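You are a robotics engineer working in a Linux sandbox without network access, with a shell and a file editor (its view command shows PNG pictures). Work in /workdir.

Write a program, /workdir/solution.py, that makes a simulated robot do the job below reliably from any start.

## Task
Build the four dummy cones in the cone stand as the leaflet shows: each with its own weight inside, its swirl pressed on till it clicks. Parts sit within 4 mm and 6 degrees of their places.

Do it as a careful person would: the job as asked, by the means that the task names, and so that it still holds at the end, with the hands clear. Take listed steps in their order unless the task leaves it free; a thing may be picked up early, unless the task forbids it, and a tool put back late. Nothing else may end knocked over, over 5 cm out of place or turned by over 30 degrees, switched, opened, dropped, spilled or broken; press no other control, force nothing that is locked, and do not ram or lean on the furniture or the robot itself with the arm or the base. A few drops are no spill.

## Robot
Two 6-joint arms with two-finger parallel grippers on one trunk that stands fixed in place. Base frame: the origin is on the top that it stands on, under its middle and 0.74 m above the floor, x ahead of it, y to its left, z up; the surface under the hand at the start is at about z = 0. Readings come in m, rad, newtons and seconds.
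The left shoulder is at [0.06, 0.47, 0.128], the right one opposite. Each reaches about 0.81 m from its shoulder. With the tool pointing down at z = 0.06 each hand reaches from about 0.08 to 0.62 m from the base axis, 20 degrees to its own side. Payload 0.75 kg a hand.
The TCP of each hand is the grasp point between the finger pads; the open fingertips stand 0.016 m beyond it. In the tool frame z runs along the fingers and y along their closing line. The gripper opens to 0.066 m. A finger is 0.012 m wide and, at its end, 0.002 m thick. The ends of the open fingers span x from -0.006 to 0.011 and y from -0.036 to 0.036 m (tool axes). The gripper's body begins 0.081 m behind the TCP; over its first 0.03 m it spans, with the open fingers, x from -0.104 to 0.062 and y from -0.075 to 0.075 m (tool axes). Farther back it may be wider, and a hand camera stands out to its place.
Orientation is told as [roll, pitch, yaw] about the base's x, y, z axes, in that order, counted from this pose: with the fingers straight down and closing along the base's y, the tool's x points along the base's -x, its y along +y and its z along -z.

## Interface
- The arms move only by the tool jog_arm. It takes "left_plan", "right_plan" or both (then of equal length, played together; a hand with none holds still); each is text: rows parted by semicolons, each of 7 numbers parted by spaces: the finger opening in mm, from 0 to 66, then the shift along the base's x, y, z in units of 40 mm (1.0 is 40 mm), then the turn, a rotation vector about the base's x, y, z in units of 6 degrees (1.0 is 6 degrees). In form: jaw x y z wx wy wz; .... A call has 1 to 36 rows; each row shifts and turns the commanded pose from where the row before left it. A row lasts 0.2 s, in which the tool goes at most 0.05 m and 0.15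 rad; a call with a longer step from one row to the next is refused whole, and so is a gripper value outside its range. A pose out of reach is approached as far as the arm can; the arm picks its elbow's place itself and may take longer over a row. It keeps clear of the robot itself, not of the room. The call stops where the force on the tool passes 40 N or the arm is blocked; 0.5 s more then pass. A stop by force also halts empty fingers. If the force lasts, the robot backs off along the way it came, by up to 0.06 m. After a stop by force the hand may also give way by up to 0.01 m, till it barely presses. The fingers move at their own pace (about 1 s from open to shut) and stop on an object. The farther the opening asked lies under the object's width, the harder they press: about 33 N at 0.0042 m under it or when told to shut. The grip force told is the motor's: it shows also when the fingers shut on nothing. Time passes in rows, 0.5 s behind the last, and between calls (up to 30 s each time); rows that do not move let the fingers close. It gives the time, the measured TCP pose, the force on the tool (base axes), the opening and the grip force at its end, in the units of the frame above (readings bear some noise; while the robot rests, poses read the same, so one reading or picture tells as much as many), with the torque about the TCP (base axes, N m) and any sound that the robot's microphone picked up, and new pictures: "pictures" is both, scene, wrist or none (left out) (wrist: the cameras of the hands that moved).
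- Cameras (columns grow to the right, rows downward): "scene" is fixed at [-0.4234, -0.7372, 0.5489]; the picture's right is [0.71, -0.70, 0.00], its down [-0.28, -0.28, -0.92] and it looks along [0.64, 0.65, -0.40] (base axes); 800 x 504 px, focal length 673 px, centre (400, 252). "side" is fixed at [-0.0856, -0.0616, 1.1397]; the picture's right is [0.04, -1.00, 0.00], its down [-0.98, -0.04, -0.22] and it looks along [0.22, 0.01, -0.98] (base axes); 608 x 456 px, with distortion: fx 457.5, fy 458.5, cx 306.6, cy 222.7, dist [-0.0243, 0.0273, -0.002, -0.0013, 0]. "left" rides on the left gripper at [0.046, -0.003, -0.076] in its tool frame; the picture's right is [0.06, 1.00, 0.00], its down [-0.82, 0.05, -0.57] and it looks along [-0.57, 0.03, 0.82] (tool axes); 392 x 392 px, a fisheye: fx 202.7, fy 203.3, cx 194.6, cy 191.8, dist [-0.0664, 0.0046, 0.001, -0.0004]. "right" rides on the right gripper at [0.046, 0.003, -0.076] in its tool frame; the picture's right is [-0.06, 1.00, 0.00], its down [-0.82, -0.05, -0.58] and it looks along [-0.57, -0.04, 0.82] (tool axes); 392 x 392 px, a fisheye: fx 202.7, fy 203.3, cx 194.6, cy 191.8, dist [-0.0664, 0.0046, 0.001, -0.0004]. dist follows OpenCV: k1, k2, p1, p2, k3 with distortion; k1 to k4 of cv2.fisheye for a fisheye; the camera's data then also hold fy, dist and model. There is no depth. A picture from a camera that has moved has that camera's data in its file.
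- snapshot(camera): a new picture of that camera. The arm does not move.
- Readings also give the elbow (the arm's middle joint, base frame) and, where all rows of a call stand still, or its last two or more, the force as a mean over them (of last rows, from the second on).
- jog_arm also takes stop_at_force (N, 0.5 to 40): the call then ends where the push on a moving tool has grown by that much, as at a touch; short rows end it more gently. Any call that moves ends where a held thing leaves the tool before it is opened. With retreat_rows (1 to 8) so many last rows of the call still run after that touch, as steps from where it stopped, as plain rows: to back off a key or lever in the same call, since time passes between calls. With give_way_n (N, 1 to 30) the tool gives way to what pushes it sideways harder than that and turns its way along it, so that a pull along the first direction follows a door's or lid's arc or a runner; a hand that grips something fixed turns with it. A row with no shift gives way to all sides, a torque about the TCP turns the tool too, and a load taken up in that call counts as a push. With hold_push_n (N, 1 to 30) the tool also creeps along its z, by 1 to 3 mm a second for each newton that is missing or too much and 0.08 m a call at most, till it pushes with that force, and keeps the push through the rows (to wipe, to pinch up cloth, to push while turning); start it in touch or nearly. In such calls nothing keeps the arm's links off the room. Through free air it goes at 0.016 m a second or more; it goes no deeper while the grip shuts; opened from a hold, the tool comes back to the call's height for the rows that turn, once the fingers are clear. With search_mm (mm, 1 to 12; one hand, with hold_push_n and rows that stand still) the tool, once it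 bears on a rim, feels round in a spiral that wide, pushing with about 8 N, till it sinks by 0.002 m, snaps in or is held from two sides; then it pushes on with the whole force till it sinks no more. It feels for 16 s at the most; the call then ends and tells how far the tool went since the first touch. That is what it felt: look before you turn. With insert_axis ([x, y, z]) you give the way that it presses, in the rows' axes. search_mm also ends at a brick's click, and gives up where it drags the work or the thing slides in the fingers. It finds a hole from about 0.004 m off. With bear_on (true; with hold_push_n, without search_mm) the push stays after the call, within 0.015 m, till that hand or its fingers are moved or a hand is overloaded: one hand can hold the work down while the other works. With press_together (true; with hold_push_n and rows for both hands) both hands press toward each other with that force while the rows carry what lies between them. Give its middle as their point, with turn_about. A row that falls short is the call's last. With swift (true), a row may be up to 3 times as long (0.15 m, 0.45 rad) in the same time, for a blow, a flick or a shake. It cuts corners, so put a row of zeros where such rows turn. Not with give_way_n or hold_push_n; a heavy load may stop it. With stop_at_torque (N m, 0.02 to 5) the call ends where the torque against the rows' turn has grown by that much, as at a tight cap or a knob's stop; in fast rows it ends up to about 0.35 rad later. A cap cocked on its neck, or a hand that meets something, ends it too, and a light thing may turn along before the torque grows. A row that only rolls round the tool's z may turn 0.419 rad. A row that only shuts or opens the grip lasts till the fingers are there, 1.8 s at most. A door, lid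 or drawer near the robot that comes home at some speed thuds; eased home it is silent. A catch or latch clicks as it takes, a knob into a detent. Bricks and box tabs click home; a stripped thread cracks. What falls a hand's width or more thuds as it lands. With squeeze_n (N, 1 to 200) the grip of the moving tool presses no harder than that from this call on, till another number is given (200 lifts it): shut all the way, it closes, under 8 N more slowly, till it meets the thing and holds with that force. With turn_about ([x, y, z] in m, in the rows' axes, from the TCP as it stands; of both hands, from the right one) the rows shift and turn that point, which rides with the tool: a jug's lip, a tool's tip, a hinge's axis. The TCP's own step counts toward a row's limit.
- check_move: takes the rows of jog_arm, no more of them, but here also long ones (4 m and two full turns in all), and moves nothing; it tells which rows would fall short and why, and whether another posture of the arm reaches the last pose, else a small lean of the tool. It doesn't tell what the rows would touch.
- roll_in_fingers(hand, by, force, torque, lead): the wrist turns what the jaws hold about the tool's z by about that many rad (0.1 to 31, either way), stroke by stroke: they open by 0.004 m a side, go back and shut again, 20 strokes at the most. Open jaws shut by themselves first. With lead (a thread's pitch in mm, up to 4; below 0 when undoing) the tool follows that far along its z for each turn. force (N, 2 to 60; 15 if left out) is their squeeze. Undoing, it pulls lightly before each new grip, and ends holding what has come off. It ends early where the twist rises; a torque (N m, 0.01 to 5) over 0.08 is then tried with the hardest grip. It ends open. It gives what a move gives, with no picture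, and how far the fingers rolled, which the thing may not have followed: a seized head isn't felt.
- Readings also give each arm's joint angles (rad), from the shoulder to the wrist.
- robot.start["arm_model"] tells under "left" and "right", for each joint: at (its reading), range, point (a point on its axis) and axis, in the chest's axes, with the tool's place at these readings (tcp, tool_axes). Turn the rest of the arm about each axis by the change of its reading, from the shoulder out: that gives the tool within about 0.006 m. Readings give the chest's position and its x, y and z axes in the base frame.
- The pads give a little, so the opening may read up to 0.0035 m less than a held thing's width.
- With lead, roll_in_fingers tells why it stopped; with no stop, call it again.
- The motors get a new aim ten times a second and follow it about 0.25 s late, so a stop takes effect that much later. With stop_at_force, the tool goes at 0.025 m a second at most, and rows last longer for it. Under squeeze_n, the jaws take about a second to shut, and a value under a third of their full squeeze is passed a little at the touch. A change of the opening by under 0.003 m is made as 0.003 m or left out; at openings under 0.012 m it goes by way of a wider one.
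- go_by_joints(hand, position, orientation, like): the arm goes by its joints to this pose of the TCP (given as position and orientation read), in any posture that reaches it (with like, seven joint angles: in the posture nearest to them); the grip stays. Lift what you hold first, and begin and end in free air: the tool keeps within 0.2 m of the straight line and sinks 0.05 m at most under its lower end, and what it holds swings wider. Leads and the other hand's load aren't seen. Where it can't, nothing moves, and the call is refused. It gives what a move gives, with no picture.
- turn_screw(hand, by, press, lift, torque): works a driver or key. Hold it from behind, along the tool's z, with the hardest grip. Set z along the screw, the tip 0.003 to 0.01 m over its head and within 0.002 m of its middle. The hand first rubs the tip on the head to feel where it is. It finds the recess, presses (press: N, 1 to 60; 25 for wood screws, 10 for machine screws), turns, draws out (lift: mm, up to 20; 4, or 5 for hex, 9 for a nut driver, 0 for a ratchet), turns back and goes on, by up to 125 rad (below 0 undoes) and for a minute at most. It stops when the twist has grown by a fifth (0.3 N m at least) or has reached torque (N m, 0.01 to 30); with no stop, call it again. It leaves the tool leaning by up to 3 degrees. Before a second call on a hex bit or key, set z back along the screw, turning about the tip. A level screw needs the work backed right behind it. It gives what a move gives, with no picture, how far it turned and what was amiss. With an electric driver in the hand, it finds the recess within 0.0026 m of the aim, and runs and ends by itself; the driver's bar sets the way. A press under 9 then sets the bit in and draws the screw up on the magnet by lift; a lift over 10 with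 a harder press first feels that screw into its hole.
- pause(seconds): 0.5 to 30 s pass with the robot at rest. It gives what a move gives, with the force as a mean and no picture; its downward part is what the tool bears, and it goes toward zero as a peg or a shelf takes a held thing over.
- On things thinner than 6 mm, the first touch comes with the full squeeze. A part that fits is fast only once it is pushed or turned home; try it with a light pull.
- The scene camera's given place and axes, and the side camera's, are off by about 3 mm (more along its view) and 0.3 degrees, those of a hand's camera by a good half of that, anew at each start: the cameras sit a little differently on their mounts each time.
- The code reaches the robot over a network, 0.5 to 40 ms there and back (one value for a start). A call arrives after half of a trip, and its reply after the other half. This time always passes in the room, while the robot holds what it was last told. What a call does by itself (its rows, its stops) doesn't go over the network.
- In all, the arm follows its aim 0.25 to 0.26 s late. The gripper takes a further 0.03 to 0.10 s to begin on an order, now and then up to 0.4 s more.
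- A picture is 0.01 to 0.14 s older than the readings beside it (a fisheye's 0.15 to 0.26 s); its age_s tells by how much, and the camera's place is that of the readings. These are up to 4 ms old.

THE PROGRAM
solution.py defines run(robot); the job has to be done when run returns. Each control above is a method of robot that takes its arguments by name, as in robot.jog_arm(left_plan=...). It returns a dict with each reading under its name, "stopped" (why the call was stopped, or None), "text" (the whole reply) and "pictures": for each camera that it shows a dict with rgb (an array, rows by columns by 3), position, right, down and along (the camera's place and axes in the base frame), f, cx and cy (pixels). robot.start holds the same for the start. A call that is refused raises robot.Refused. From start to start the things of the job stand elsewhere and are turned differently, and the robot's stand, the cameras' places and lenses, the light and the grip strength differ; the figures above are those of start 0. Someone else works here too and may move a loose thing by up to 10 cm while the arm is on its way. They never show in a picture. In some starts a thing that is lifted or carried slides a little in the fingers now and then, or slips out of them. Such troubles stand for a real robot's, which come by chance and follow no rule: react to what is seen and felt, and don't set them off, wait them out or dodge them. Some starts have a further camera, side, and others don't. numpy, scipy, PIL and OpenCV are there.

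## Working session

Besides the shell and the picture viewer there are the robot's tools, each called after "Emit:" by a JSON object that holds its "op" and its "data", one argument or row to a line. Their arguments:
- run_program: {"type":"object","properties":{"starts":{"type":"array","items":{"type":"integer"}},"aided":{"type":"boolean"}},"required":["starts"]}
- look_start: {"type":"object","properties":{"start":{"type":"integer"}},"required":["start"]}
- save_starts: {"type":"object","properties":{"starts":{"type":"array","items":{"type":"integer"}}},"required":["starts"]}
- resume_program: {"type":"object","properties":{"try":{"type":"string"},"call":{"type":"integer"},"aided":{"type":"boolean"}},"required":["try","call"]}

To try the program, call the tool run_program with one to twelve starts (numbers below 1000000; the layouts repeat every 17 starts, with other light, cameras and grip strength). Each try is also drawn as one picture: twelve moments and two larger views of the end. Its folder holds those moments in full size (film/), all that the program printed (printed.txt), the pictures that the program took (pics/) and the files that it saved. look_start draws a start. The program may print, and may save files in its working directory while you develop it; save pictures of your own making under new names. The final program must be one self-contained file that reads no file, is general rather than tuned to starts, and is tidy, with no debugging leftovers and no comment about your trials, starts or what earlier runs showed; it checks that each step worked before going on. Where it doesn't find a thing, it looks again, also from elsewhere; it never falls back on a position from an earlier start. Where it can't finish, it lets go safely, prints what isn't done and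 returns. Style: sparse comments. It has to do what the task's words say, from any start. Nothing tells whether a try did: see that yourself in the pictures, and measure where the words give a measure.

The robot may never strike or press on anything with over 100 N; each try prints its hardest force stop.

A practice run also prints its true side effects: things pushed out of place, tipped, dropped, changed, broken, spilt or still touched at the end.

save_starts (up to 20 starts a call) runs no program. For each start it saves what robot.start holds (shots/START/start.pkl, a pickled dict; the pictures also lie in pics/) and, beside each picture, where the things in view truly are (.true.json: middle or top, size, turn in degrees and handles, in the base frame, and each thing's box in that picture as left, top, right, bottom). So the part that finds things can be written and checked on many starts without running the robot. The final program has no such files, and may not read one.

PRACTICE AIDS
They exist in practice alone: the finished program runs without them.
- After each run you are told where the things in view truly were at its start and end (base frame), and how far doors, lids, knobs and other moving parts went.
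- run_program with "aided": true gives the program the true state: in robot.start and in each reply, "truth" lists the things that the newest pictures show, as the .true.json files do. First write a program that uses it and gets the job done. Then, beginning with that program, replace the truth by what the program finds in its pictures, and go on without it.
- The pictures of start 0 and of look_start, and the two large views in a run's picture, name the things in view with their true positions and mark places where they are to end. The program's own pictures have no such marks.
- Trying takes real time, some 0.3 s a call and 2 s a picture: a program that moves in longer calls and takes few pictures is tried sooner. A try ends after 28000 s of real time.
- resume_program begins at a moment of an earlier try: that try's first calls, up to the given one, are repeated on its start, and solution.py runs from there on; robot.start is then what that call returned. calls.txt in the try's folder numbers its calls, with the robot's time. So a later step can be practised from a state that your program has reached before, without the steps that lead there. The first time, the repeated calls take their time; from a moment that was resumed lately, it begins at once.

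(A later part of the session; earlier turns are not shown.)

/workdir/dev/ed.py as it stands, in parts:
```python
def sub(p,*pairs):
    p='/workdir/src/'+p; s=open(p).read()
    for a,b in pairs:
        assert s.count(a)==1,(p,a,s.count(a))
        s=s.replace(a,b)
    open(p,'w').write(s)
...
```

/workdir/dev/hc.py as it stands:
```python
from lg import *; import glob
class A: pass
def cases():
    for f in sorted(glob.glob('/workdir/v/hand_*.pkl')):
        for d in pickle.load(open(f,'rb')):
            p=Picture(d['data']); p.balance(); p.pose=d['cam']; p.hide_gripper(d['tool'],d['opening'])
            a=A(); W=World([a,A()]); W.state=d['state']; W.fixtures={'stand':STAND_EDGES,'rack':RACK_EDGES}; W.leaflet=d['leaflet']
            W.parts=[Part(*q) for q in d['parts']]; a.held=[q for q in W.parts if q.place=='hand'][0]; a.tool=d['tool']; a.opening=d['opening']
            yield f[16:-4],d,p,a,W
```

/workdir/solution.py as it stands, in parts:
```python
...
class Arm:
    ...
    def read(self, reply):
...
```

```bash
cd /workdir && cat src/f_job.py; cat dev/build.sh; ls dev runs 2>/dev/null | head -100; ls
```

```text
KINDS = ("cone", "weight", "swirl")


def wanted(kind, slot):
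    return {"cone": "cone", "weight": WEIGHTS[slot], "swirl": SWIRLS[slot]}[kind]


class Job:
    """Finds the parts and builds the cones, checking each step."""

    def __init__(self, robot):
        self.robot = robot
        self.arms = [Arm(robot, "left"), Arm(robot, "right")]
        self.world = World(self.arms)
        self.planner = Planner(self.world)
        self.unread, self.earlier, self.last_seen, self.not_found = [], {}, {}, []
        self.surveyed, self.trouble = False, None

    def look(self, arm):
        picture = arm.picture()
        self.world.locate_camera(arm, picture)
        if arm.held:
            arm.held.pose = arm.tool @ arm.hold
        return picture

    def travel(self, arm, target):
        for other in self.arms:
            if other is not arm:
                self.park(other)
        path, arm.parked = self.planner.route(arm, arm.within_reach(target)), False
        if not arm.move(path, picture=True):
            raise Setback("the %s arm was stopped on its way" % arm.side)

    def park(self, arm):
        if not arm.parked:
            arm.jaw = arm.jaw if arm.held else WIDE_OPEN
            rest = arm.from_polar((.3 * arm.outward, .24, .22, 0, 0, 0))
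            arm.parked = arm.move(self.planner.route(arm, rest))
        if not arm.parked:
            raise Setback("the %s arm was stopped on its way back" % arm.side)

    def park_both(self):
        for arm in self.arms:
            self.park(arm)

    def scan(self, arm, point, back=.06, height=.22, roll=0.):
        """Looks at a point of the bench with a hand camera, if there is room for that."""
        view = arm.within_reach(pose((*point[:2], height), UP * (arm.bearing(point) + roll))
                                @ pose((-back, 0, 0)) @ FINGERS_DOWN)
        if (arm.stretch(view) > REACH + .003 or arm.polar(view)[1] < NEAREST + .02
                or self.planner.clearance(view, hand_shape(WIDE_OPEN)) < .025):
            return
        arm.jaw = WIDE_OPEN
        self.travel(arm, view)
        picture = self.look(arm)
        self.unread.append((arm, arm.reading, picture))

    def read_pictures(self):
        """Looks for the leaflet and the standing parts, with the latest calibration."""
        pictures = [picture for _, _, picture in self.unread]
        for arm, reading, picture in self.unread:
            if arm:
                picture.pose = arm.true_pose(reading) @ arm.mount
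            self.world.find_leaflet(picture)
        for picture in pictures:
            self.world.update_parts(picture)
        self.unread = []
        return pictures

    def overview(self):
        """Reads the fixed cameras with both arms out of the way."""
        self.park_both()
        for camera in self.robot.start["pictures"]:
            if camera not in ("left", "right"):
                picture = Picture(self.robot.snapshot(camera=camera)["pictures"][camera])
                picture.balance()
                self.world.locate_fixed_camera(picture)
                picture.compare(self.earlier.get(camera, picture))
                if not self.lacks("steel"):
                    self.earlier[camera] = picture
                self.unread.append((None, None, picture))
        return self.read_pictures()

    def survey(self):
        """Finds the stand, the rack and the leaflet, and calibrates both arms against them."""
        world = self.world
        for arm in self.arms:
            side = arm.outward
            for x, y in (.3, .08), (.3, -.02), (.38, .08), (.22, .08), (.3, .18), (.2, -.05):
                if not arm.calibrated:
                    self.scan(arm, np.array([x, side * y]), .1)
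            if not arm.calibrated:
                raise Setback("the %s hand camera does not find the stand" % arm.side)
            for y, back, height, roll in (.12, .2, .16, 0), (.06, .08, .16, .9), (0, .04, .2, -.3):
                point = carried(world.fixture("stand"), (0, side * y, 0))
                self.scan(arm, point, back, height, side * roll)
        for x, roll in (-.05, 1.), (-.13, .6), (-.16, -.4), (.1, 0):
            for arm in self.arms[::-1]:
                if "rack" not in world.fixtures:
                    point = carried(world.fixture("stand"), (x, 0, 0))
                    self.scan(arm, point, .03, .19, arm.outward * roll)
        if "rack" not in world.fixtures:
            raise Setback("the weights are not found")
        self.overview()
        self.surveyed = True
        self.search(("cone",) + SWIRLS)
        _note('parts', [(p.name, *(p.pose[:2, 3] * 1e3).round().tolist()) for p in world.parts])  # DEV

    def lacks(self, name):
        """How many parts of that name are not accounted for."""
        return max(0, (4 if name == "cone" else 1) - sum(p.name == name for p in self.world.parts))

    def search(self, names):
        for name in names:
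            while self.lacks(name) and self.not_found.count(name) < 2:
                if not self.find(name):
                    self.not_found.append(name)
                    break

    def close_views(self, point):
        """Up to three hand pictures of a point, from different sides."""
        arms = sorted(self.arms, key=lambda a: np.linalg.norm(point - a.shoulder) + .1 * a.parked)
        sides = (0, 0), (.1, 1), (.1, -1), (.15, 0)
        for arm, height, (back, roll) in product(arms, (.17, .22), sides):
            if len(self.unread) < 3:
                self.scan(arm, point, back, height, roll)
        return self.read_pictures()

    def looks_for(self, name):
        """Yields new pictures, with the point that they show from several sides, if any."""
        near = self.last_seen.get(name)
        if near is not None:
            yield self.close_views(near), near
        yield self.overview(), None
        if near is not None:
            for y in .08, -.08:
                point = carried(self.world.fixture("stand"), (-.06 * (name in WEIGHTS), y, .04))
                yield self.close_views(point), point
        for arm in self.arms[::1 if name == "cone" else -1]:
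            for bearing, radius in ((0, .5), (-.5, .52), (-1, .52), (-1.5, .4), (-1.5, .22),
                                    (-.5, .24), (.6, .24)):
                point = arm.from_polar((bearing * arm.outward, radius, 0, 0, 0, 0))[:3, 3]
                for back in .03, .1, .17:
                    if not self.unread:
                        self.scan(arm, point, back, .25)
                yield self.read_pictures(), None

    def find(self, name):
        """Looks from one place after another till one more part of that name is known."""
        hunt, lacking, leads = Hunt(self.world, name, self.last_seen.get(name)), self.lacks(name), 8
        for pictures, point in self.looks_for(name):
            for leads_left in 2, 1, 0:
                if self.lacks(name) < lacking:
                    return True
                part = hunt.examine(pictures, point)
                if part:
                    part.home = (part.place == "stand" and part.kind != "swirl"
                                 and name == wanted(part.kind, part.slot))
                    self.world.parts.append(part)
                    _note('NOTE found', name, part.place, part.slot, part.middle * 1e3, round(np.degrees(lean(part.pose))))  # DEV
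                    return True
                point = hunt.lead()
                if point is None or not leads or not leads_left:
                    break
                pictures, leads = self.close_views(point), leads - 1
        _note('NOTE not found', name)  # DEV
        return False

    def forget(self, part):
        """Has the part searched for again; unless it is plainly gone, it may lie any way."""
        if part in self.world.parts:
            self.world.parts.remove(part)
            self.world.dropped.add(part.name)
        self.last_seen[part.name] = part.middle

    def sight(self, arm, part):
        """Measures a part anew from close by; gives how far it is from where it was taken to be."""
        world, before, picture = self.world, part.middle, self.look(arm)
        world.update_parts(picture)
        if part in world.parts and part.seen_in is not picture:
            share = world.find_again(picture, part)
            part.quality = (0, share)  # DEV
            if share > (.65 if part.place == "bench" else .5):
                part.seen_in = picture
        if part.seen_in is not picture:
            self.forget(part)
            raise Setback("the %s is not where it was" % part.name)
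        _note('sight', part.name, part.middle * 1e3, np.round(part.quality, 2) * 100, round(np.degrees(lean(part.pose))))  # DEV
        return np.linalg.norm(part.middle - before)

    def pick(self, leg):
        def grip(height=0.):
            T = part.frame @ grasp(part.kind, leg.tilt, leg.spin)
            return pose(unit(UP - T[2, 1] * T[:3, 1]) * height) @ T

        arm, part = leg.arm, leg.part
        part.pose, arm.jaw = leg.frame, opening_for(part)
        hover = .035 + (part.height - GRIP_HEIGHT[part.kind] if part.upright else part.radius)
        self.travel(arm, grip(hover))
        if self.sight(arm, part) > .025 or not self.planner.allows(arm, grip(), part):
            raise Setback("the %s needs another grip" % part.name)
        arm.settle(arm.within_reach(grip(min(hover - .018, .04))), .002)
        if not arm.go(grip(), .005, stop_at_force=18, picture=True):
            raise Setback("the fingers met something beside the %s" % part.name)
        if self.sight(arm, part) > .008:
            raise Setback("the %s has moved" % part.name)
        arm.settle(grip(), .0014)
        arm.set_jaw(0, picture=True)
        _note('grip', arm.opening)  # DEV
        if abs(arm.opening - 2 * part.radius + .0015) > .004:
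            raise Setback("the fingers missed the %s" % part.name)
        # The pads centre the part and set it square to the closing line.
        pivot = pose(UP * GRIP_HEIGHT[part.kind])
        ideal = inverse(grasp(part.kind, leg.tilt)) @ pivot
        seen = inverse(arm.tool) @ part.frame @ pose(turn=UP * leg.spin) @ pivot
        hold = nudged(ideal, twist_between(ideal, seen) * (1, 0, 1, 0, 1, 0)) @ inverse(pivot)
        arm.held, arm.hold, arm.texture, part.place = part, hold, None, "hand"
        self.check_hold(arm, just_gripped=True)
        if not arm.lift(.03):
            raise Setback("the %s did not come up" % part.name)

    def check_hold(self, arm, just_gripped=False):
        """Measures how the part sits in the fingers, unless it looks just as it did before."""
        part, picture = arm.held, self.look(arm)
        if not arm.grips():
            raise Setback("the %s has slipped out" % part.name)
        if arm.texture is None or picture.likeness(*arm.texture) < .5:
            if not self.world.find_in_hand(picture, arm, just_gripped):
                part.pose = arm.tool @ arm.hold
                if just_gripped:
                    return picture
                raise Setback("the %s is not seen in the fingers" % part.name)
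            _note('hold', twist_between(*(h @ pose(UP * GRIP_HEIGHT[part.kind]) for h in (arm.hold, inverse(arm.tool) @ part.pose))) * 1e3, arm.opening, just_gripped)  # DEV
            arm.hold = inverse(arm.tool) @ part.pose
        arm.texture = picture.texture(part)
        return picture

    def put(self, arm, slot, spot, slant=0.):
        """Sets the held part into its slot or, if a spot is given, on the bench there."""
        part, kind, world, planner = arm.held, arm.held.kind, self.world, self.planner
        depth = ENTRY[kind] - SEAT[kind] if spot is None else 0.

        def foot():
            return (world.seat(kind, slot) if depth else stand)[:3, 3]

        def aim(height):
            T = pose(turn=np.cross(part.pose[:3, 2], stand[:3, 2])) @ part.pose
            T[:3, 3] = foot() + UP * height
            return T @ inverse(arm.hold)

        def lower(height):
            for _ in range(3):
                free = arm.go(aim(height), .004, stop_at_force=12)
                gap = part.pose[2, 3] - foot()[2] - height
                _note('down', round(height * 1e3), free, twist_between(aim(height), arm.tool) * 1e3, arm.force)  # DEV
                if not arm.grips():
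                    raise Setback("the %s has slipped out" % part.name)
                if gap < .0025 or not free:
                    break
            return gap < (.004 if depth else .008)

        beside = world.in_slot(slot) if depth else []
        for _ in range(3):
            place = world.seat(kind, slot) if depth else spot
            stand = planner.put_pose(arm, place, slant, depth + .008, beside)
            if stand is None:
                raise Setback("the %s cannot be set down with this grip" % part.name)
            self.travel(arm, raised(stand, depth + .025) @ inverse(arm.hold))
            world.update_parts(self.check_hold(arm))
            if planner.allows(arm, aim(0), part, depth + .008, beside):
                break
        arm.go(arm.within_reach(aim(depth + .011)), .01, picture=True)
        self.check_hold(arm)
        arm.settle(aim(depth + .007), .001 if depth else .002, GRIP_HEIGHT[kind])
        stages = {"cone": (.028, .001), "weight": (.046, .024, .001), "swirl": (.004,)}[kind]
        arm.clicked = False
        if not all(lower(height) for height in (stages if depth else (-.001,))):
            raise Setback("the %s does not go down" % part.name)
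        if kind == "swirl" and depth:
            self.press(arm, aim(0))
        if depth:
            part.pose, part.place, part.slot = pose(foot()), "stand", slot
        elif abs(slant) > 1 or kind == "weight":
            part.pose, part.place, part.slot = stand, "astray", None
        else:
            part.pose, part.place, part.slot = pose(foot() * (1, 1, 0)), "bench", None
        arm.held, part.doubt = None, 1.
        arm.set_jaw(RELEASE[kind] if depth else 2 * part.radius + .025)
        arm.lift(.045, picture=bool(depth))
        if depth:
            self.verify(self.look(arm), part)
            part.home = kind != "swirl" or arm.clicked
            if not part.home:
                raise Setback("the %s swirl did not click" % part.name)

    @staticmethod
    def press(arm, home):
        """Presses harder and harder till the swirl clicks."""
        for push in 12, 20, 27, 33, 39, 45, 50:
            if arm.clicked or arm.force[2] > 31:
                break
            free = arm.go(home, .002, touching=True, push=push)
            _note('press', push, twist_between(home, arm.tool) * 1e3, arm.force, arm.clicked)  # DEV
            if not free or not -.005 < arm.tool[2, 3] - home[2, 3] < .006:
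                break
        arm.go(arm.tool, touching=True)

    def verify(self, picture, part):
        """Makes sure that a part which was let go sits where it should."""
        expected, spread = part.pose, np.diag([.001, .001, .002, .015, .015, .001])
        share, _ = self.world.fit([picture], part, spread)
        error, part.pose = twist_between(expected, part.pose), expected
        _note('placed', part.name, part.slot, round(share, 2), error * 1e3)  # DEV
        if share < .5 or np.linalg.norm(error[:3] * (1, 1, .7)) > .004:
            self.forget(part)
            raise Setback("the %s is not seen in its place" % part.name)

    def done(self, kind, slot):
        return any(part.home and part.kind == kind for part in self.world.in_slot(slot))

    def open_slots(self, kind):
        return [slot for slot in range(4) if not self.done(kind, slot)
                and all(self.done(earlier, slot) for earlier in KINDS[:KINDS.index(kind)])]

    def fit_next(self, kind):
        """Takes one part a leg further: a misplaced one first, then by how far its slot is."""
        world, choices = self.world, []
        self.search({wanted(kind, slot) for slot in self.open_slots(kind)})
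        for slot in self.open_slots(kind):
            legs = [self.planner.plan(part, slot) for part in world.parts
                    if part.name == wanted(kind, slot) and not part.home and part.legs < 8]
            choices += sorted(filter(None, legs), key=lambda leg: leg.cost)[:1]
        if not choices:
            raise Setback("no further %s is found within reach" % kind)
        leg = max(choices, key=lambda leg: (
            leg.part.place in ("astray", "stand"),
            np.linalg.norm(world.hole(leg.slot)[:3, 3] - leg.arm.shoulder)))
        arm, part = leg.arm, leg.part
        _note('PLAN', part.name, leg.slot, round(leg.cost, 1), arm.side, round(np.degrees(leg.tilt)), leg.spot if leg.spot is None else leg.spot[:2, 3] * 1e3, leg.slant or '')  # DEV
        part.legs += 1
        part.failed_grips.append((arm, leg.tilt))
        self.pick(leg)
        for attempts_left in 2, 1, 0:
            try:
                self.put(arm, leg.slot, leg.spot, leg.slant)
                break
            except Setback as setback:  # DEV
                _note('RETRY', setback, arm.reply['stopped'])  # DEV
                if not attempts_left or not arm.grips(): raise  # DEV
                self.back_off(arm)  # DEV
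            except Setback:
                if not attempts_left or not arm.grips():
                    raise
                self.back_off(arm)
        part.failed_grips.pop()

    @staticmethod
    def back_off(arm):
        """Lifts the hand, and what it holds, clear of the things on the bench."""
        lowest, arm.texture = arm.held.pose[2, 3] if arm.held else arm.tool[2, 3] - .02, None
        arm.lift(np.clip(.11 - lowest, .01, .09))

    def recover(self):
        """Leaves both hands empty and in free air."""
        for arm in self.arms:
            if arm.parked:
                continue
            if arm.grips():
                self.back_off(arm)
                self.set_aside(arm)
            if arm.held:
                self.forget(arm.held)
                arm.held = None
            if arm.jaw == 0:
                arm.set_jaw(max(arm.opening + .012, .03))
            self.back_off(arm)

    def set_aside(self, arm):
        """Puts the held part on the bench: upright if it can be, else as it is held."""
        part = arm.held
        spots = self.planner.free_spots(part, [arm], 3)
        for slant, sign, spot in product(SLANTS[part.kind], (1, -1), spots):
            if self.planner.put_pose(arm, spot, sign * slant, .008, []) is not None:
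                try:
                    return self.put(arm, None, spot, sign * slant)
                except Setback:
                    break
        if arm.grips() and spots:
            self.back_off(arm)
            arm.go(arm.within_reach(pose((spots[0][:3, 3] - part.middle) * (1, 1, 0)) @ arm.tool))
            room = min(part.pose[2, 3] - part.resting(lean(part.pose))[2, 3],
                       self.planner.clearance(arm.tool, hand_shape(arm.opening)[-23:], [part]))
            arm.go(raised(arm.tool, -room), .005, stop_at_force=12)

    def persevere(self, step, finished, tries):
        while tries and not finished():
            try:
                step()
            except (Setback, self.robot.Refused) as setback:
                _note('SETBACK', setback, [arm.reply['stopped'] for arm in self.arms])  # DEV
                tries, self.trouble = tries - 1, setback
                self.recover()

    def build(self):
        for arm in self.arms:
            arm.picture()
        self.persevere(self.survey, lambda: self.surveyed, 3)
        for kind in KINDS if self.surveyed else ():
            self.persevere(lambda: self.fit_next(kind), lambda: not self.open_slots(kind), 8)
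        self.persevere(self.park_both, lambda: all(arm.parked for arm in self.arms), 3)
        undone = ["the %s of place %d" % (kind, slot + 1)
                  for kind, slot in product(KINDS, range(4)) if not self.done(kind, slot)]
        if undone:
            print("Not done: %s. Last trouble: %s." % (", ".join(undone), self.trouble))
        else:
            print("All four cones are built.")


def run(robot):
    Job(robot).build()
#!/bin/bash
cd /workdir
if [ "$1" = final ]; then cat src/*.py | grep -v '# DEV$' > solution.py; else cat src/*.py $1 dev/harness.py > solution.py; fi
cat src/*.py dev/harness.py > dev/sol.py
dev:
D.pkl
D2.pkl
an.py
base0.py
build.sh
cal1.py
cal2.py
cam.py
col.py
dc.py
e1.py
e2.py
e3.py
ed.py
fake.py
fing.py
fr.py
harness.py
hc.py
lg.py
montage.py
p1.py
plot.py
rep.py
replay.py
show.py
sol.py
t1.py
t10.py
t11.py
t12.py
t2.py
t3.py
t4.py
t5.py
t6.py
t7.py
t8.py
t9.py
tr.py
trk.py
x1.py
x2.py
x2k.py

runs:
002_start3
004_start3
005_start14
005_start15
005_start16
005_start4
005_start5
005_start6
006_start8
007_start4
007_start5
007_start6
008_start5
008_start6
009_start4
009_start5
009_start6
010_start0
010_start1
010_start10
010_start11
010_start12
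010_start2
010_start3
010_start7
010_start9
011_start13
011_start17
011_start18
011_start19
011_start20
011_start21
011_start22
011_start23
011_start24
011_start25
011_start26
011_start27
012_start0
012_start5
012_start6
012_start8
013_start14
013_start4
013_start5
013_start6
013_start8
014_start0
014_start12
014_start15
014_start5
014_start8
dev
pics
runs
shots
solution.py
src
src_v1
start0
v
```

```bash
cd /workdir && cat dev/t12.py; cat dev/harness.py; cat dev/x2.py; cat dev/ed.py; cat dev/rep.py
```

```text
from hc import *; import time
rng=np.random.default_rng(0); k=int(sys.argv[1]); last=None; n=0; bad=0;t=time.time()
for j,(run,d,p,a,W) in enumerate(cases()):
    part=a.held; first=(run,part.name,d['i']-1)!=last; last=(run,part.name,d['i'])
    if not first or int(run.split('start')[1])%2!=k: continue
    pv=pose(d['pivot']); prior=part.pose; rel=lambda A,B:(twist_between(inverse(a.tool)@A@pv,inverse(a.tool)@B@pv)*1e3)[[0,2,4]]
    ok=W.find_in_hand(p,a,False); base=part.pose; e=rel(prior,base); o=rel(prior,d['after']); big=lambda e:max(abs(e/[2.5,2.5,60]))>1
    if big(e) or big(o) or not ok: print(run,d['i'],part.name,ok,'new',e,'old',o)
    if big(e): continue
    s=rng.uniform(.004,.012); part.pose=raised(base,s); ok=W.find_in_hand(p,a,False); e=rel(base,part.pose); n+=1
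    if big(e) or not ok: bad+=1; print('   slide',run,d['i'],part.name,round(s*1e3),ok,e)
print(n,bad,time.time()-t)


import pickle as _pickle, time as _time, traceback as _tb
class _Rec:
    def __init__(s, robot):
        s._r = robot; s.start = robot.start; s.Refused = robot.Refused; s.log = [('start', {}, robot.start, 0)]; s.t = _time.process_time()
    def __getattr__(s, name):
        def call(**kw):
            dt = _time.process_time() - s.t
            try:
                r = getattr(s._r, name)(**kw)
            except s.Refused as e:
                s.log.append((name, kw, 'REFUSED ' + str(e), dt)); raise
            finally:
                s.t = _time.process_time()
            s.log.append((name, kw, r, dt)); return r
        return call
_run = run
def run(robot):
    global _note
    r = _Rec(robot); f = open('notes.txt', 'w')
    def _note(*a): print(len(r.log) - 1, *a, file=f)
    np.set_printoptions(suppress=True, linewidth=220, precision=1)
    try:
        _run(r)
    except Exception:
        _tb.print_exc(file=f); print(_tb.format_exc()[-150:])
    finally:
        import shutil, inspect
        try: shutil.copy(inspect.getfile(_run), 'sol.py')
        except Exception as e: print(e)
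        f.close(); _pickle.dump(r.log, open('log.pkl', 'wb'))
def _note(*a): pass
def fmt(m): return {k: (round(float(v[0]), 2), int(v[1])) for k, v in m.items()}


def run(robot):
    rng = np.random.default_rng(int(abs(robot.start["pictures"]["scene"]["position"][0]) * 1e7))
    job = Job(robot); k = KINDS[DROPKIND]; put = job.put; n = [0]
    class Done(BaseException): pass
    def dropping(arm, slot, spot):
        part = arm.held
        if part.kind != k or slot is None: return put(arm, slot, spot)
        depth = ENTRY[k] - SEAT[k] if spot is None else 0.
        foot = (job.planner.seat(k, slot) if spot is None else spot)[:3, 3]
        stand = job.planner.put_pose(arm, foot, depth + .008, job.planner.in_slot(slot))
        path = job.planner.route(arm, arm.within_reach(raised(stand, depth + .025) @ inverse(arm.hold)))
        cut = rng.integers(0, len(path)); text = arm.plan_text
        def opened(tw):
            d = text(tw); key = list(d)[0]; R = d[key].split(';')
            d[key] = ';'.join(r if i < cut else ' '.join(['66'] + r.split()[1:]) for i, r in enumerate(R)); return d
        arm.plan_text = opened; arm.move(path[:cut + 4], picture=True); del arm.plan_text
        arm.jaw = WIDE_OPEN; arm.held = None; _note('DROP', part.name, cut, len(path))
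        part.pose = pose((3, 3, 0)); part.home = True; part.slot = slot; part.place = 'gone'; job.world.update_parts0 = job.world.update_parts
        job.back_off(arm)
        job.scan(arm, arm.tool[:3, 3], .02); job.unread = []
        n[0] += 1
        if n[0] == 4:
            job.lacking = lambda kinds: ['x']; job.read_pictures = lambda: None; job.search([k]); raise Done
    job.put = dropping
    try: job.build()
    except Done: pass

def sub(p,*pairs):
    p='/workdir/src/'+p; s=open(p).read()
    for a,b in pairs:
        assert s.count(a)==1,(p,a,s.count(a))
        s=s.replace(a,b)
    open(p,'w').write(s)
def cut(p,a,b,new):
    p='/workdir/src/'+p; s=open(p).read(); i=s.index(a); j=s.index(b,i) if b else len(s)
    open(p,'w').write(s[:i]+new+s[j:])
import sys,glob,re,numpy as np
for d in sorted(glob.glob(f'/workdir/runs/{sys.argv[1]}_start*'),key=lambda s:int(s.split('start')[1])):
    N=open(d+'/notes.txt').read().split('\n'); print('==',d.split('/')[-1],'plans',sum('PLAN' in l for l in N),end=' ')
    num=lambda l:[float(x) for x in re.findall(r'-?\d+\.?\d*',l)]
    print('push',[int(num(l)[1]) for l in N if ' press ' in l and 'True' in l],'minshare hand',min([num(l)[1] for l in N if 'inhand' in l],default=0),'placed',min([num(l)[2] for l in N if ' placed ' in l],default=0))
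    plan=''
    for l in N:
        s=re.sub(' +',' ',l)[:230]
        if 'PLAN' in l: plan=s
        bad=any(k in l for k in ('SETBACK','RETRY','missing','Error','NOTE'))
        if ' hold ' in l and l[0].isdigit():
            v=num(l)[1:7]; bad|=max(map(abs,v[:3]))>2.5 or abs(v[4])>45
        if ' placed ' in l and l[0].isdigit():
            v=num(l); bad|=v[2]<.7 or np.linalg.norm(np.array(v[3:6])*(1,1,.7))>2.5
        if bad:
            if plan: print('  ',plan); plan=''
            print('     ',s)
```

```bash
cd /workdir/dev && python3 - <<'E'
from ed import *
sub('f_job.py',("            return gap < (.004 if depth else .008)\n","            return gap < (.014 if kind == \"weight\" else .004 if depth else .008)\n"))
E
cd /workdir && bash dev/build.sh && python3 -c "import ast;ast.parse(open('solution.py').read())"
```

```text
(no output)
```

Emit:
{"op": "run_program", "data": {
  "starts": [28,29],
  "aided": true
}}

```text
start 28: the program ran to its end; ended at 455 s after 212 calls; force stops 0; side effects: none; picture: runs/015_start28/film.png
truly, at the start (base frame, m): dummy cone middle [0.155, 0.152, 0.038], turned 34.0 degrees; ballast weight middle [0.105, -0.03, 0.044], turned -90.0 degrees; dummy cone middle [-0.019, 0.106, 0.038], turned -112.0 degrees; ballast weight middle [0.105, 0.09, 0.044], turned -90.0 degrees; dummy cone middle [0.374, 0.254, 0.038], turned 29.0 degrees; ballast weight middle [0.105, -0.09, 0.044], turned -90.0 degrees; dummy cone middle [0.323, 0.001, 0.038], turned -37.0 degrees; ballast weight middle [0.105, 0.03, 0.044], turned -90.0 degrees; dummy swirl middle [0.044, -0.181, 0.035], turned -31.0 degrees; dummy swirl middle [0.174, -0.345, 0.035], turned -133.0 degrees; dummy swirl middle [0.299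, -0.248, 0.035], turned 138.0 degrees; dummy swirl middle [0.135, -0.161, 0.035], turned 4.0 degrees; leaflet middle [0.498, -0.082, 0.133], turned -86.0 degrees
truly, at the end (base frame, m): dummy cone middle [0.241, 0.041, 0.043], turned 48.0 degrees; ballast weight middle [0.24, 0.121, 0.049], turned -61.0 degrees; dummy cone middle [0.239, -0.12, 0.043], turned -84.0 degrees; ballast weight middle [0.24, 0.041, 0.049], turned -62.0 degrees; dummy cone middle [0.24, 0.121, 0.043], turned -2.0 degrees; ballast weight middle [0.24, -0.04, 0.049], turned -119.0 degrees; dummy cone middle [0.24, -0.039, 0.043], turned -36.0 degrees; ballast weight middle [0.239, -0.12, 0.049], turned -119.0 degrees; dummy swirl middle [0.24, 0.121, 0.108], turned -75.0 degrees; dummy swirl middle [0.241, 0.041, 0.108], turned -102.0 degrees; dummy swirl middle [0.24, -0.039, 0.108], turned 154.0 degrees; dummy swirl middle [0.239, -0.12, 0.108], turned -86.0 degrees
All four cones are built.

start 29: the program ran to its end; ended at 437 s after 224 calls; force stops 0; side effects: none; picture: runs/015_start29/film.png
truly, at the start (base frame, m): dummy cone middle [0.069, 0.307, 0.038], turned -163.0 degrees; ballast weight middle [0.105, 0.02, 0.044], turned -90.0 degrees; dummy cone middle [0.233, 0.319, 0.038], turned -83.0 degrees; ballast weight middle [0.105, 0.14, 0.044], turned -90.0 degrees; dummy cone middle [0.37, 0.259, 0.038], turned -144.0 degrees; ballast weight middle [0.105, -0.04, 0.044], turned -90.0 degrees; dummy cone middle [0.348, 0.367, 0.038], turned 166.0 degrees; ballast weight middle [0.105, 0.08, 0.044], turned -90.0 degrees; dummy swirl middle [0.272, -0.212, 0.035], turned -63.0 degrees; dummy swirl middle [0.267, -0.413, 0.035], turned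 155.0 degrees; dummy swirl middle [0.006, -0.322, 0.035], turned -108.0 degrees; dummy swirl middle [0.095, -0.135, 0.035], turned 94.0 degrees; leaflet middle [0.506, -0.009, 0.133], turned -87.0 degrees
truly, at the end (base frame, m): dummy cone middle [0.24, 0.169, 0.043], turned -135.0 degrees; ballast weight middle [0.24, 0.169, 0.049], turned -61.0 degrees; dummy cone middle [0.239, 0.01, 0.043], turned -113.0 degrees; ballast weight middle [0.241, 0.089, 0.049], turned -76.0 degrees; dummy cone middle [0.241, -0.07, 0.043], turned 171.0 degrees; ballast weight middle [0.239, 0.011, 0.049], turned -75.0 degrees; dummy cone middle [0.241, 0.09, 0.043], turned 121.0 degrees; ballast weight middle [0.24, -0.07, 0.049], turned -121.0 degrees; dummy swirl middle [0.24, 0.169, 0.108], turned -93.0 degrees; dummy swirl middle [0.241, 0.09, 0.108], turned -143.0 degrees; dummy swirl middle [0.239, 0.01, 0.108], turned -137.0 degrees; dummy swirl middle [0.241, -0.07, 0.108], turned 63.0 degrees
All four cones are built.
```

```bash
cd /workdir && python3 dev/rep.py 015; cp -r src src_v2
```

```text
== 015_start28 plans 13 push [33, 33, 20, 27] minshare hand 0.43 placed 0.75
   42 PLAN cone 3 0.7 right 10 None 
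      49 SETBACK the right arm was stopped [None, None]
   196 PLAN brown 3 0.3 right 0 None 
      202 hold [ -0.7 0. 19.2 0.2 -64.4 0. ] 0.0488 False
== 015_start29 plans 13 push [20, 33, 33, 12] minshare hand 0.82 placed 0.75
```

Emit:
{"op": "run_program", "data": {
  "starts": [18,21,26],
  "aided": true
}}

```text
start 18: the program ran to its end; ended at 468 s after 246 calls; force stops 0; side effects: none; picture: runs/016_start18/film.png
truly, at the start (base frame, m): dummy cone middle [0.384, 0.307, 0.038], turned 45.0 degrees; ballast weight middle [0.255, 0.07, 0.044], turned -90.0 degrees; dummy cone middle [0.247, 0.365, 0.038], turned -85.0 degrees; ballast weight middle [0.255, 0.19, 0.044], turned -90.0 degrees; dummy cone middle [0.469, 0.212, 0.038], turned 62.0 degrees; ballast weight middle [0.255, 0.01, 0.044], turned -90.0 degrees; dummy cone middle [0.45, 0.117, 0.038], turned -113.0 degrees; ballast weight middle [0.255, 0.13, 0.044], turned -90.0 degrees; dummy swirl middle [0.205, -0.279, 0.035], turned 35.0 degrees; dummy swirl middle [0.411, -0.324, 0.035], turned 161.0 degrees; dummy swirl middle [0.49, -0.142, 0.035], turned 44.0 degrees; dummy swirl middle [0.16, 0.031, 0.035], turned -170.0 degrees; leaflet middle [0.665, 0.099, 0.133], turned -90.0 degrees
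truly, at the end (base frame, m): dummy cone middle [0.389, 0.22, 0.043], turned 46.0 degrees; ballast weight middle [0.389, 0.22, 0.049], turned -59.0 degrees; dummy cone middle [0.39, -0.019, 0.043], turned -115.0 degrees; ballast weight middle [0.389, 0.14, 0.049], turned -75.0 degrees; dummy cone middle [0.389, 0.14, 0.043], turned 44.0 degrees; ballast weight middle [0.39, 0.061, 0.049], turned -77.0 degrees; dummy cone middle [0.39, 0.061, 0.043], turned -112.0 degrees; ballast weight middle [0.39, -0.02, 0.049], turned -92.0 degrees; dummy swirl middle [0.389, 0.22, 0.108], turned 108.0 degrees; dummy swirl middle [0.389, 0.14, 0.108], turned -124.0 degrees; dummy swirl middle [0.39, 0.061, 0.108], turned 72.0 degrees; dummy swirl middle [0.39, -0.019, 0.108], turned 175.0 degrees
All four cones are built.

start 21: the program ran to its end; ended at 467 s after 243 calls; force stops 0; side effects: none; picture: runs/016_start21/film.png
truly, at the start (base frame, m): dummy cone middle [0.342, 0.272, 0.038], turned -141.0 degrees; ballast weight middle [0.205, 0.02, 0.044], turned -90.0 degrees; dummy cone middle [0.25, 0.397, 0.038], turned 72.0 degrees; ballast weight middle [0.205, 0.14, 0.044], turned -90.0 degrees; dummy cone middle [0.337, 0.424, 0.038], turned 113.0 degrees; ballast weight middle [0.205, -0.04, 0.044], turned -90.0 degrees; dummy cone middle [0.123, 0.18, 0.038], turned -22.0 degrees; ballast weight middle [0.205, 0.08, 0.044], turned -90.0 degrees; dummy swirl middle [0.434, -0.152, 0.035], turned 179.0 degrees; dummy swirl middle [0.346, -0.239, 0.035], turned -133.0 degrees; dummy swirl middle [0.44, 0.112, 0.035], turned 75.0 degrees; dummy swirl middle [0.342, -0.363, 0.035], turned 31.0 degrees; leaflet middle [0.591, 0.071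, 0.133], turned -88.0 degrees
truly, at the end (base frame, m): dummy cone middle [0.34, 0.01, 0.043], turned -170.0 degrees; ballast weight middle [0.34, 0.17, 0.049], turned -58.0 degrees; dummy cone middle [0.34, 0.091, 0.043], turned 26.0 degrees; ballast weight middle [0.34, 0.091, 0.049], turned -91.0 degrees; dummy cone middle [0.34, 0.169, 0.043], turned 83.0 degrees; ballast weight middle [0.339, 0.01, 0.049], turned -73.0 degrees; dummy cone middle [0.34, -0.07, 0.043], turned -9.0 degrees; ballast weight middle [0.34, -0.07, 0.049], turned -76.0 degrees; dummy swirl middle [0.34, 0.169, 0.108], turned -123.0 degrees; dummy swirl middle [0.34, 0.091, 0.108], turned -72.0 degrees; dummy swirl middle [0.34, 0.009, 0.108], turned 44.0 degrees; dummy swirl middle [0.34, -0.07, 0.108], turned 75.0 degrees
All four cones are built.

start 26: the program ran to its end; ended at 1028 s after 360 calls; force stops 0; side effects: none; picture: runs/016_start26/film.png
truly, at the start (base frame, m): dummy cone middle [0.487, 0.226, 0.038], turned 21.0 degrees; ballast weight middle [0.255, -0.08, 0.044], turned -90.0 degrees; dummy cone middle [0.286, 0.416, 0.038], turned -11.0 degrees; ballast weight middle [0.255, 0.04, 0.044], turned -90.0 degrees; dummy cone middle [0.412, 0.383, 0.038], turned -2.0 degrees; ballast weight middle [0.255, -0.14, 0.044], turned -90.0 degrees; dummy cone middle [0.242, 0.18, 0.038], turned 141.0 degrees; ballast weight middle [0.255, -0.02, 0.044], turned -90.0 degrees; dummy swirl middle [0.079, -0.182, 0.035], turned -115.0 degrees; dummy swirl middle [0.256, -0.349, 0.035], turned 123.0 degrees; dummy swirl middle [0.477, -0.104, 0.035], turned -62.0 degrees; dummy swirl middle [0.388, -0.303, 0.035], turned 2.0 degrees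; leaflet middle [0.645, -0.069, 0.133], turned -89.0 degrees
truly, at the end (base frame, m): dummy cone middle [0.39, -0.009, 0.043], turned -37.0 degrees; ballast weight middle [0.389, 0.07, 0.049], turned -60.0 degrees; dummy cone middle [0.39, 0.07, 0.043], turned -40.0 degrees; ballast weight middle [0.389, -0.009, 0.049], turned -104.0 degrees; dummy cone middle [0.391, -0.09, 0.043], turned -91.0 degrees; ballast weight middle [0.391, -0.09, 0.049], turned -104.0 degrees; dummy cone middle [0.389, -0.169, 0.043], turned 92.0 degrees; ballast weight middle [0.255, -0.02, 0.044], turned -90.0 degrees; dummy swirl middle [0.39, 0.07, 0.108], turned -70.0 degrees; dummy swirl middle [0.39, -0.009, 0.108], turned 159.0 degrees; dummy swirl middle [0.391, -0.09, 0.108], turned -120.0 degrees; dummy swirl middle [0.388, -0.303, 0.035], turned 2.0 degrees
Not done: the weight of place 4, the swirl of place 4. Last trouble: no further weight is found within reach.
```

```bash
cd /workdir && python3 dev/rep.py 016; sed -n 1,400p runs/015_start28/notes.txt | awk '$1>=42 && $1<=52' | cut -c1-220;  awk '$1>=196 && $1<=212' runs/015_start28/notes.txt | cut -c1-220
```

```text
== 016_start18 plans 15 push [20, 33, 20, 20] minshare hand 0.7 placed 0.75
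      10 SETBACK the right arm was stopped on its way [None, None]
   83 PLAN steel 3 1.0 left 20 None 
      84 SETBACK the steel is not where it was [None, None]
      88 NOTE found steel rack None [261.8 128.6 43.6] 0
   103 PLAN brass 2 0.2 left 10 None 
      107 hold [-1.4 0.2 3. 0.4 -4.6 -0.1] 0.0172 True
   151 PLAN cream 0 2.5 right 0 [180. -60.] 
      160 hold [ 0. -0. 3.7 0.5 -4.7 0. ] 0.0521 False
== 016_start21 plans 14 push [27, 33, 27, 27] minshare hand 0.6 placed 0.73
   71 PLAN brass 2 0.2 left 10 None 
      75 hold [ 0.6 0.3 0.3 -2.6 -53.1 0.3] 0.017 True
   85 PLAN steel 3 0.3 right 10 None 
      96 SETBACK the right arm does not get to its place [None, None]
== 016_start26 plans 17 push [33, 20, 20] minshare hand 0.59 placed 0.75
   60 PLAN cone 0 0.0 left 0 None 
      66 missing green [ 482.1 -103.5 0.2]
   115 PLAN blue 1 0.5 right 15 None 
      116 SETBACK the blue is not where it was [None, None]
      120 NOTE found blue astray None [259.8 40. 42.8] 0
   145 PLAN black 0 0.7 left 15 None 
      147 SETBACK the black is not where it was [None, None]
      152 NOTE found black astray None [258.8 -79.5 42.6] 1
   167 PLAN brass 2 0.0 right 0 None 
      169 SETBACK the brass is not where it was [None, None]
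      173 NOTE found brass astray None [ 259.3 -140.3 42.8] 1
   187 PLAN steel 3 0.0 right 0 None 
      188 SETBACK the steel is not where it was [None, None]
      241 NOTE not found steel
      241 SETBACK no further weight is found within reach [None, None]
      295 NOTE not found steel
      295 SETBACK no further weight is found within reach [None, None]
      296 SETBACK no further weight is found within reach [None, None]
      297 SETBACK no further weight is found within reach [None, None]
42 track left False {'stand': (0.68, 71), 'rack': (1.0, 29)} [-0.1  0.  -0.1 -0.   0.3  0.1]
42 placed cone 1 0.98 [ 0.   0.2  0.5 -1.8  2.2 -0. ]
42 PLAN cone 3 0.7 right 10 None 
42 route 0.12 27 25
43 route 0.26 21 47
45 track right False {'stand': (0.88, 14), 'rack': (1.0, 14)} [-0.1 -0.1 -0.2 -0.3  0.8 -0.4]
45 sight cone [-15.2 105.4  39. ] [100.  97.] 0
45 settle 0 [-1.4  1.  -9.5] [ 1.  -0.   0.2]
46 settle 1 [-1.1  0.8  3.6] [ 0.6 -0.1  0. ]
47 settle 2 [-1.1 -0.   2.4] [0.2 0.  0.2]
48 track right False {'stand': (0.67, 2), 'rack': (0.91, 10)} [-0.1 -0.2 -0.1 -0.1  0.3 -0.5]
48 sight cone [-14.5 105.7  39.5] [98. 93.] 0
48 settle 0 [-4.7 -0.4 -8. ] [-0.8 -0.2  0.9]
49 SETBACK the right arm was stopped [None, None]
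50 PLAN cone 3 1.1 left 25 None 
50 route 0.27 22 49
52 route 0.12 26 27
196 track right False {'stand': (0.75, 49), 'rack': (0.98, 42)} [ 0.1 -0.1 -0.2 -0.2 -0.4 -0.3]
196 placed green 2 0.82 [ 0.9  0.7  1.1  3.4 -1.7 -0. ]
196 PLAN brown 3 0.3 right 0 None 
196 route 0.17 27 21
197 track right False {'stand': (0.89, 75), 'rack': (1.0, 13)} [ 0.   0.1 -0.1 -0.3  0.1  0.2]
197 sight brown [ 140.  -161.2   35.4] [ 96. 100.] 0
197 settle 0 [ -0.6  -0.9 -58. ] [ 1.  -3.2 -0.1]
198 settle 1 [ 0.7 -0.1 -0.5] [ 0.  -0.2  0.3]
199 track right False {'stand': (0.83, 25), 'rack': (0.91, 10)} [ 0.1 -0.  -0.2 -0.1  0.6 -0.1]
199 sight brown [ 139.7 -161.7   35.8] [97. 83.] 0
199 settle 0 [ 0.6 -1.1  0.2] [-0.2  0.1 -0.1]
200 grip 0.0521
200 track right False {'stand': (0.85, 28), 'rack': (0.89, 8)} [ 0.   0.  -0.1 -0.3  0.6  0.2]
200 inhand 0.88
200 hold [ 0.2 -0.4  0.2  1.3 -9.   0. ] 0.0521 True
201 put cost 0.0006400748908937676
201 route 0.16 29 19
202 track right False {'stand': (0.74, 28), 'rack': (1.0, 34)} [ 0.2 -0.1 -0.  -0.2 -0.4 -0.1]
202 like 0.03
202 inhand 0.43
202 hold [ -0.7   0.   19.2   0.2 -64.4   0. ] 0.0488 False
203 track right False {'stand': (0.71, 24), 'rack': (1.0, 31)} [ 0.2 -0.  -0.1 -0.1 -0.5 -0.4]
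203 like 0.92
203 settle 0 [ 0.6  1.5 -3.2] [ 0.2 -0.1 -0. ]
204 settle 1 [-0.2 -0.1 -0.9] [ 0.1 -0.  -0. ]
205 down 4 True [ 0.8  0.9  0.6  0.7  0.3 -0. ] [0.1 0.7 3. ]
206 press 12 [ 2.1  0.1  1.7  4.1 -8.1 -0.9] [ 1.9  2.6 19.5] False
207 press 20 [ 2.  -0.2  1.7  4.1 -8.1 -0.9] [ 1.5 -0.1 19.9] False
208 press 27 [ 1.9 -1.2  0.7  0.5 -8.4 -1.7] [ 4.1  2.5 23.6] True
211 track right False {'stand': (0.86, 38), 'rack': (1.0, 30)} [ 0.2 -0.1 -0.  -0.1 -0.2  0.1]
211 placed brown 3 0.75 [ 0.5  0.6  0.   2.5 -3.9  0. ]
211 route 0.18 24 21
```

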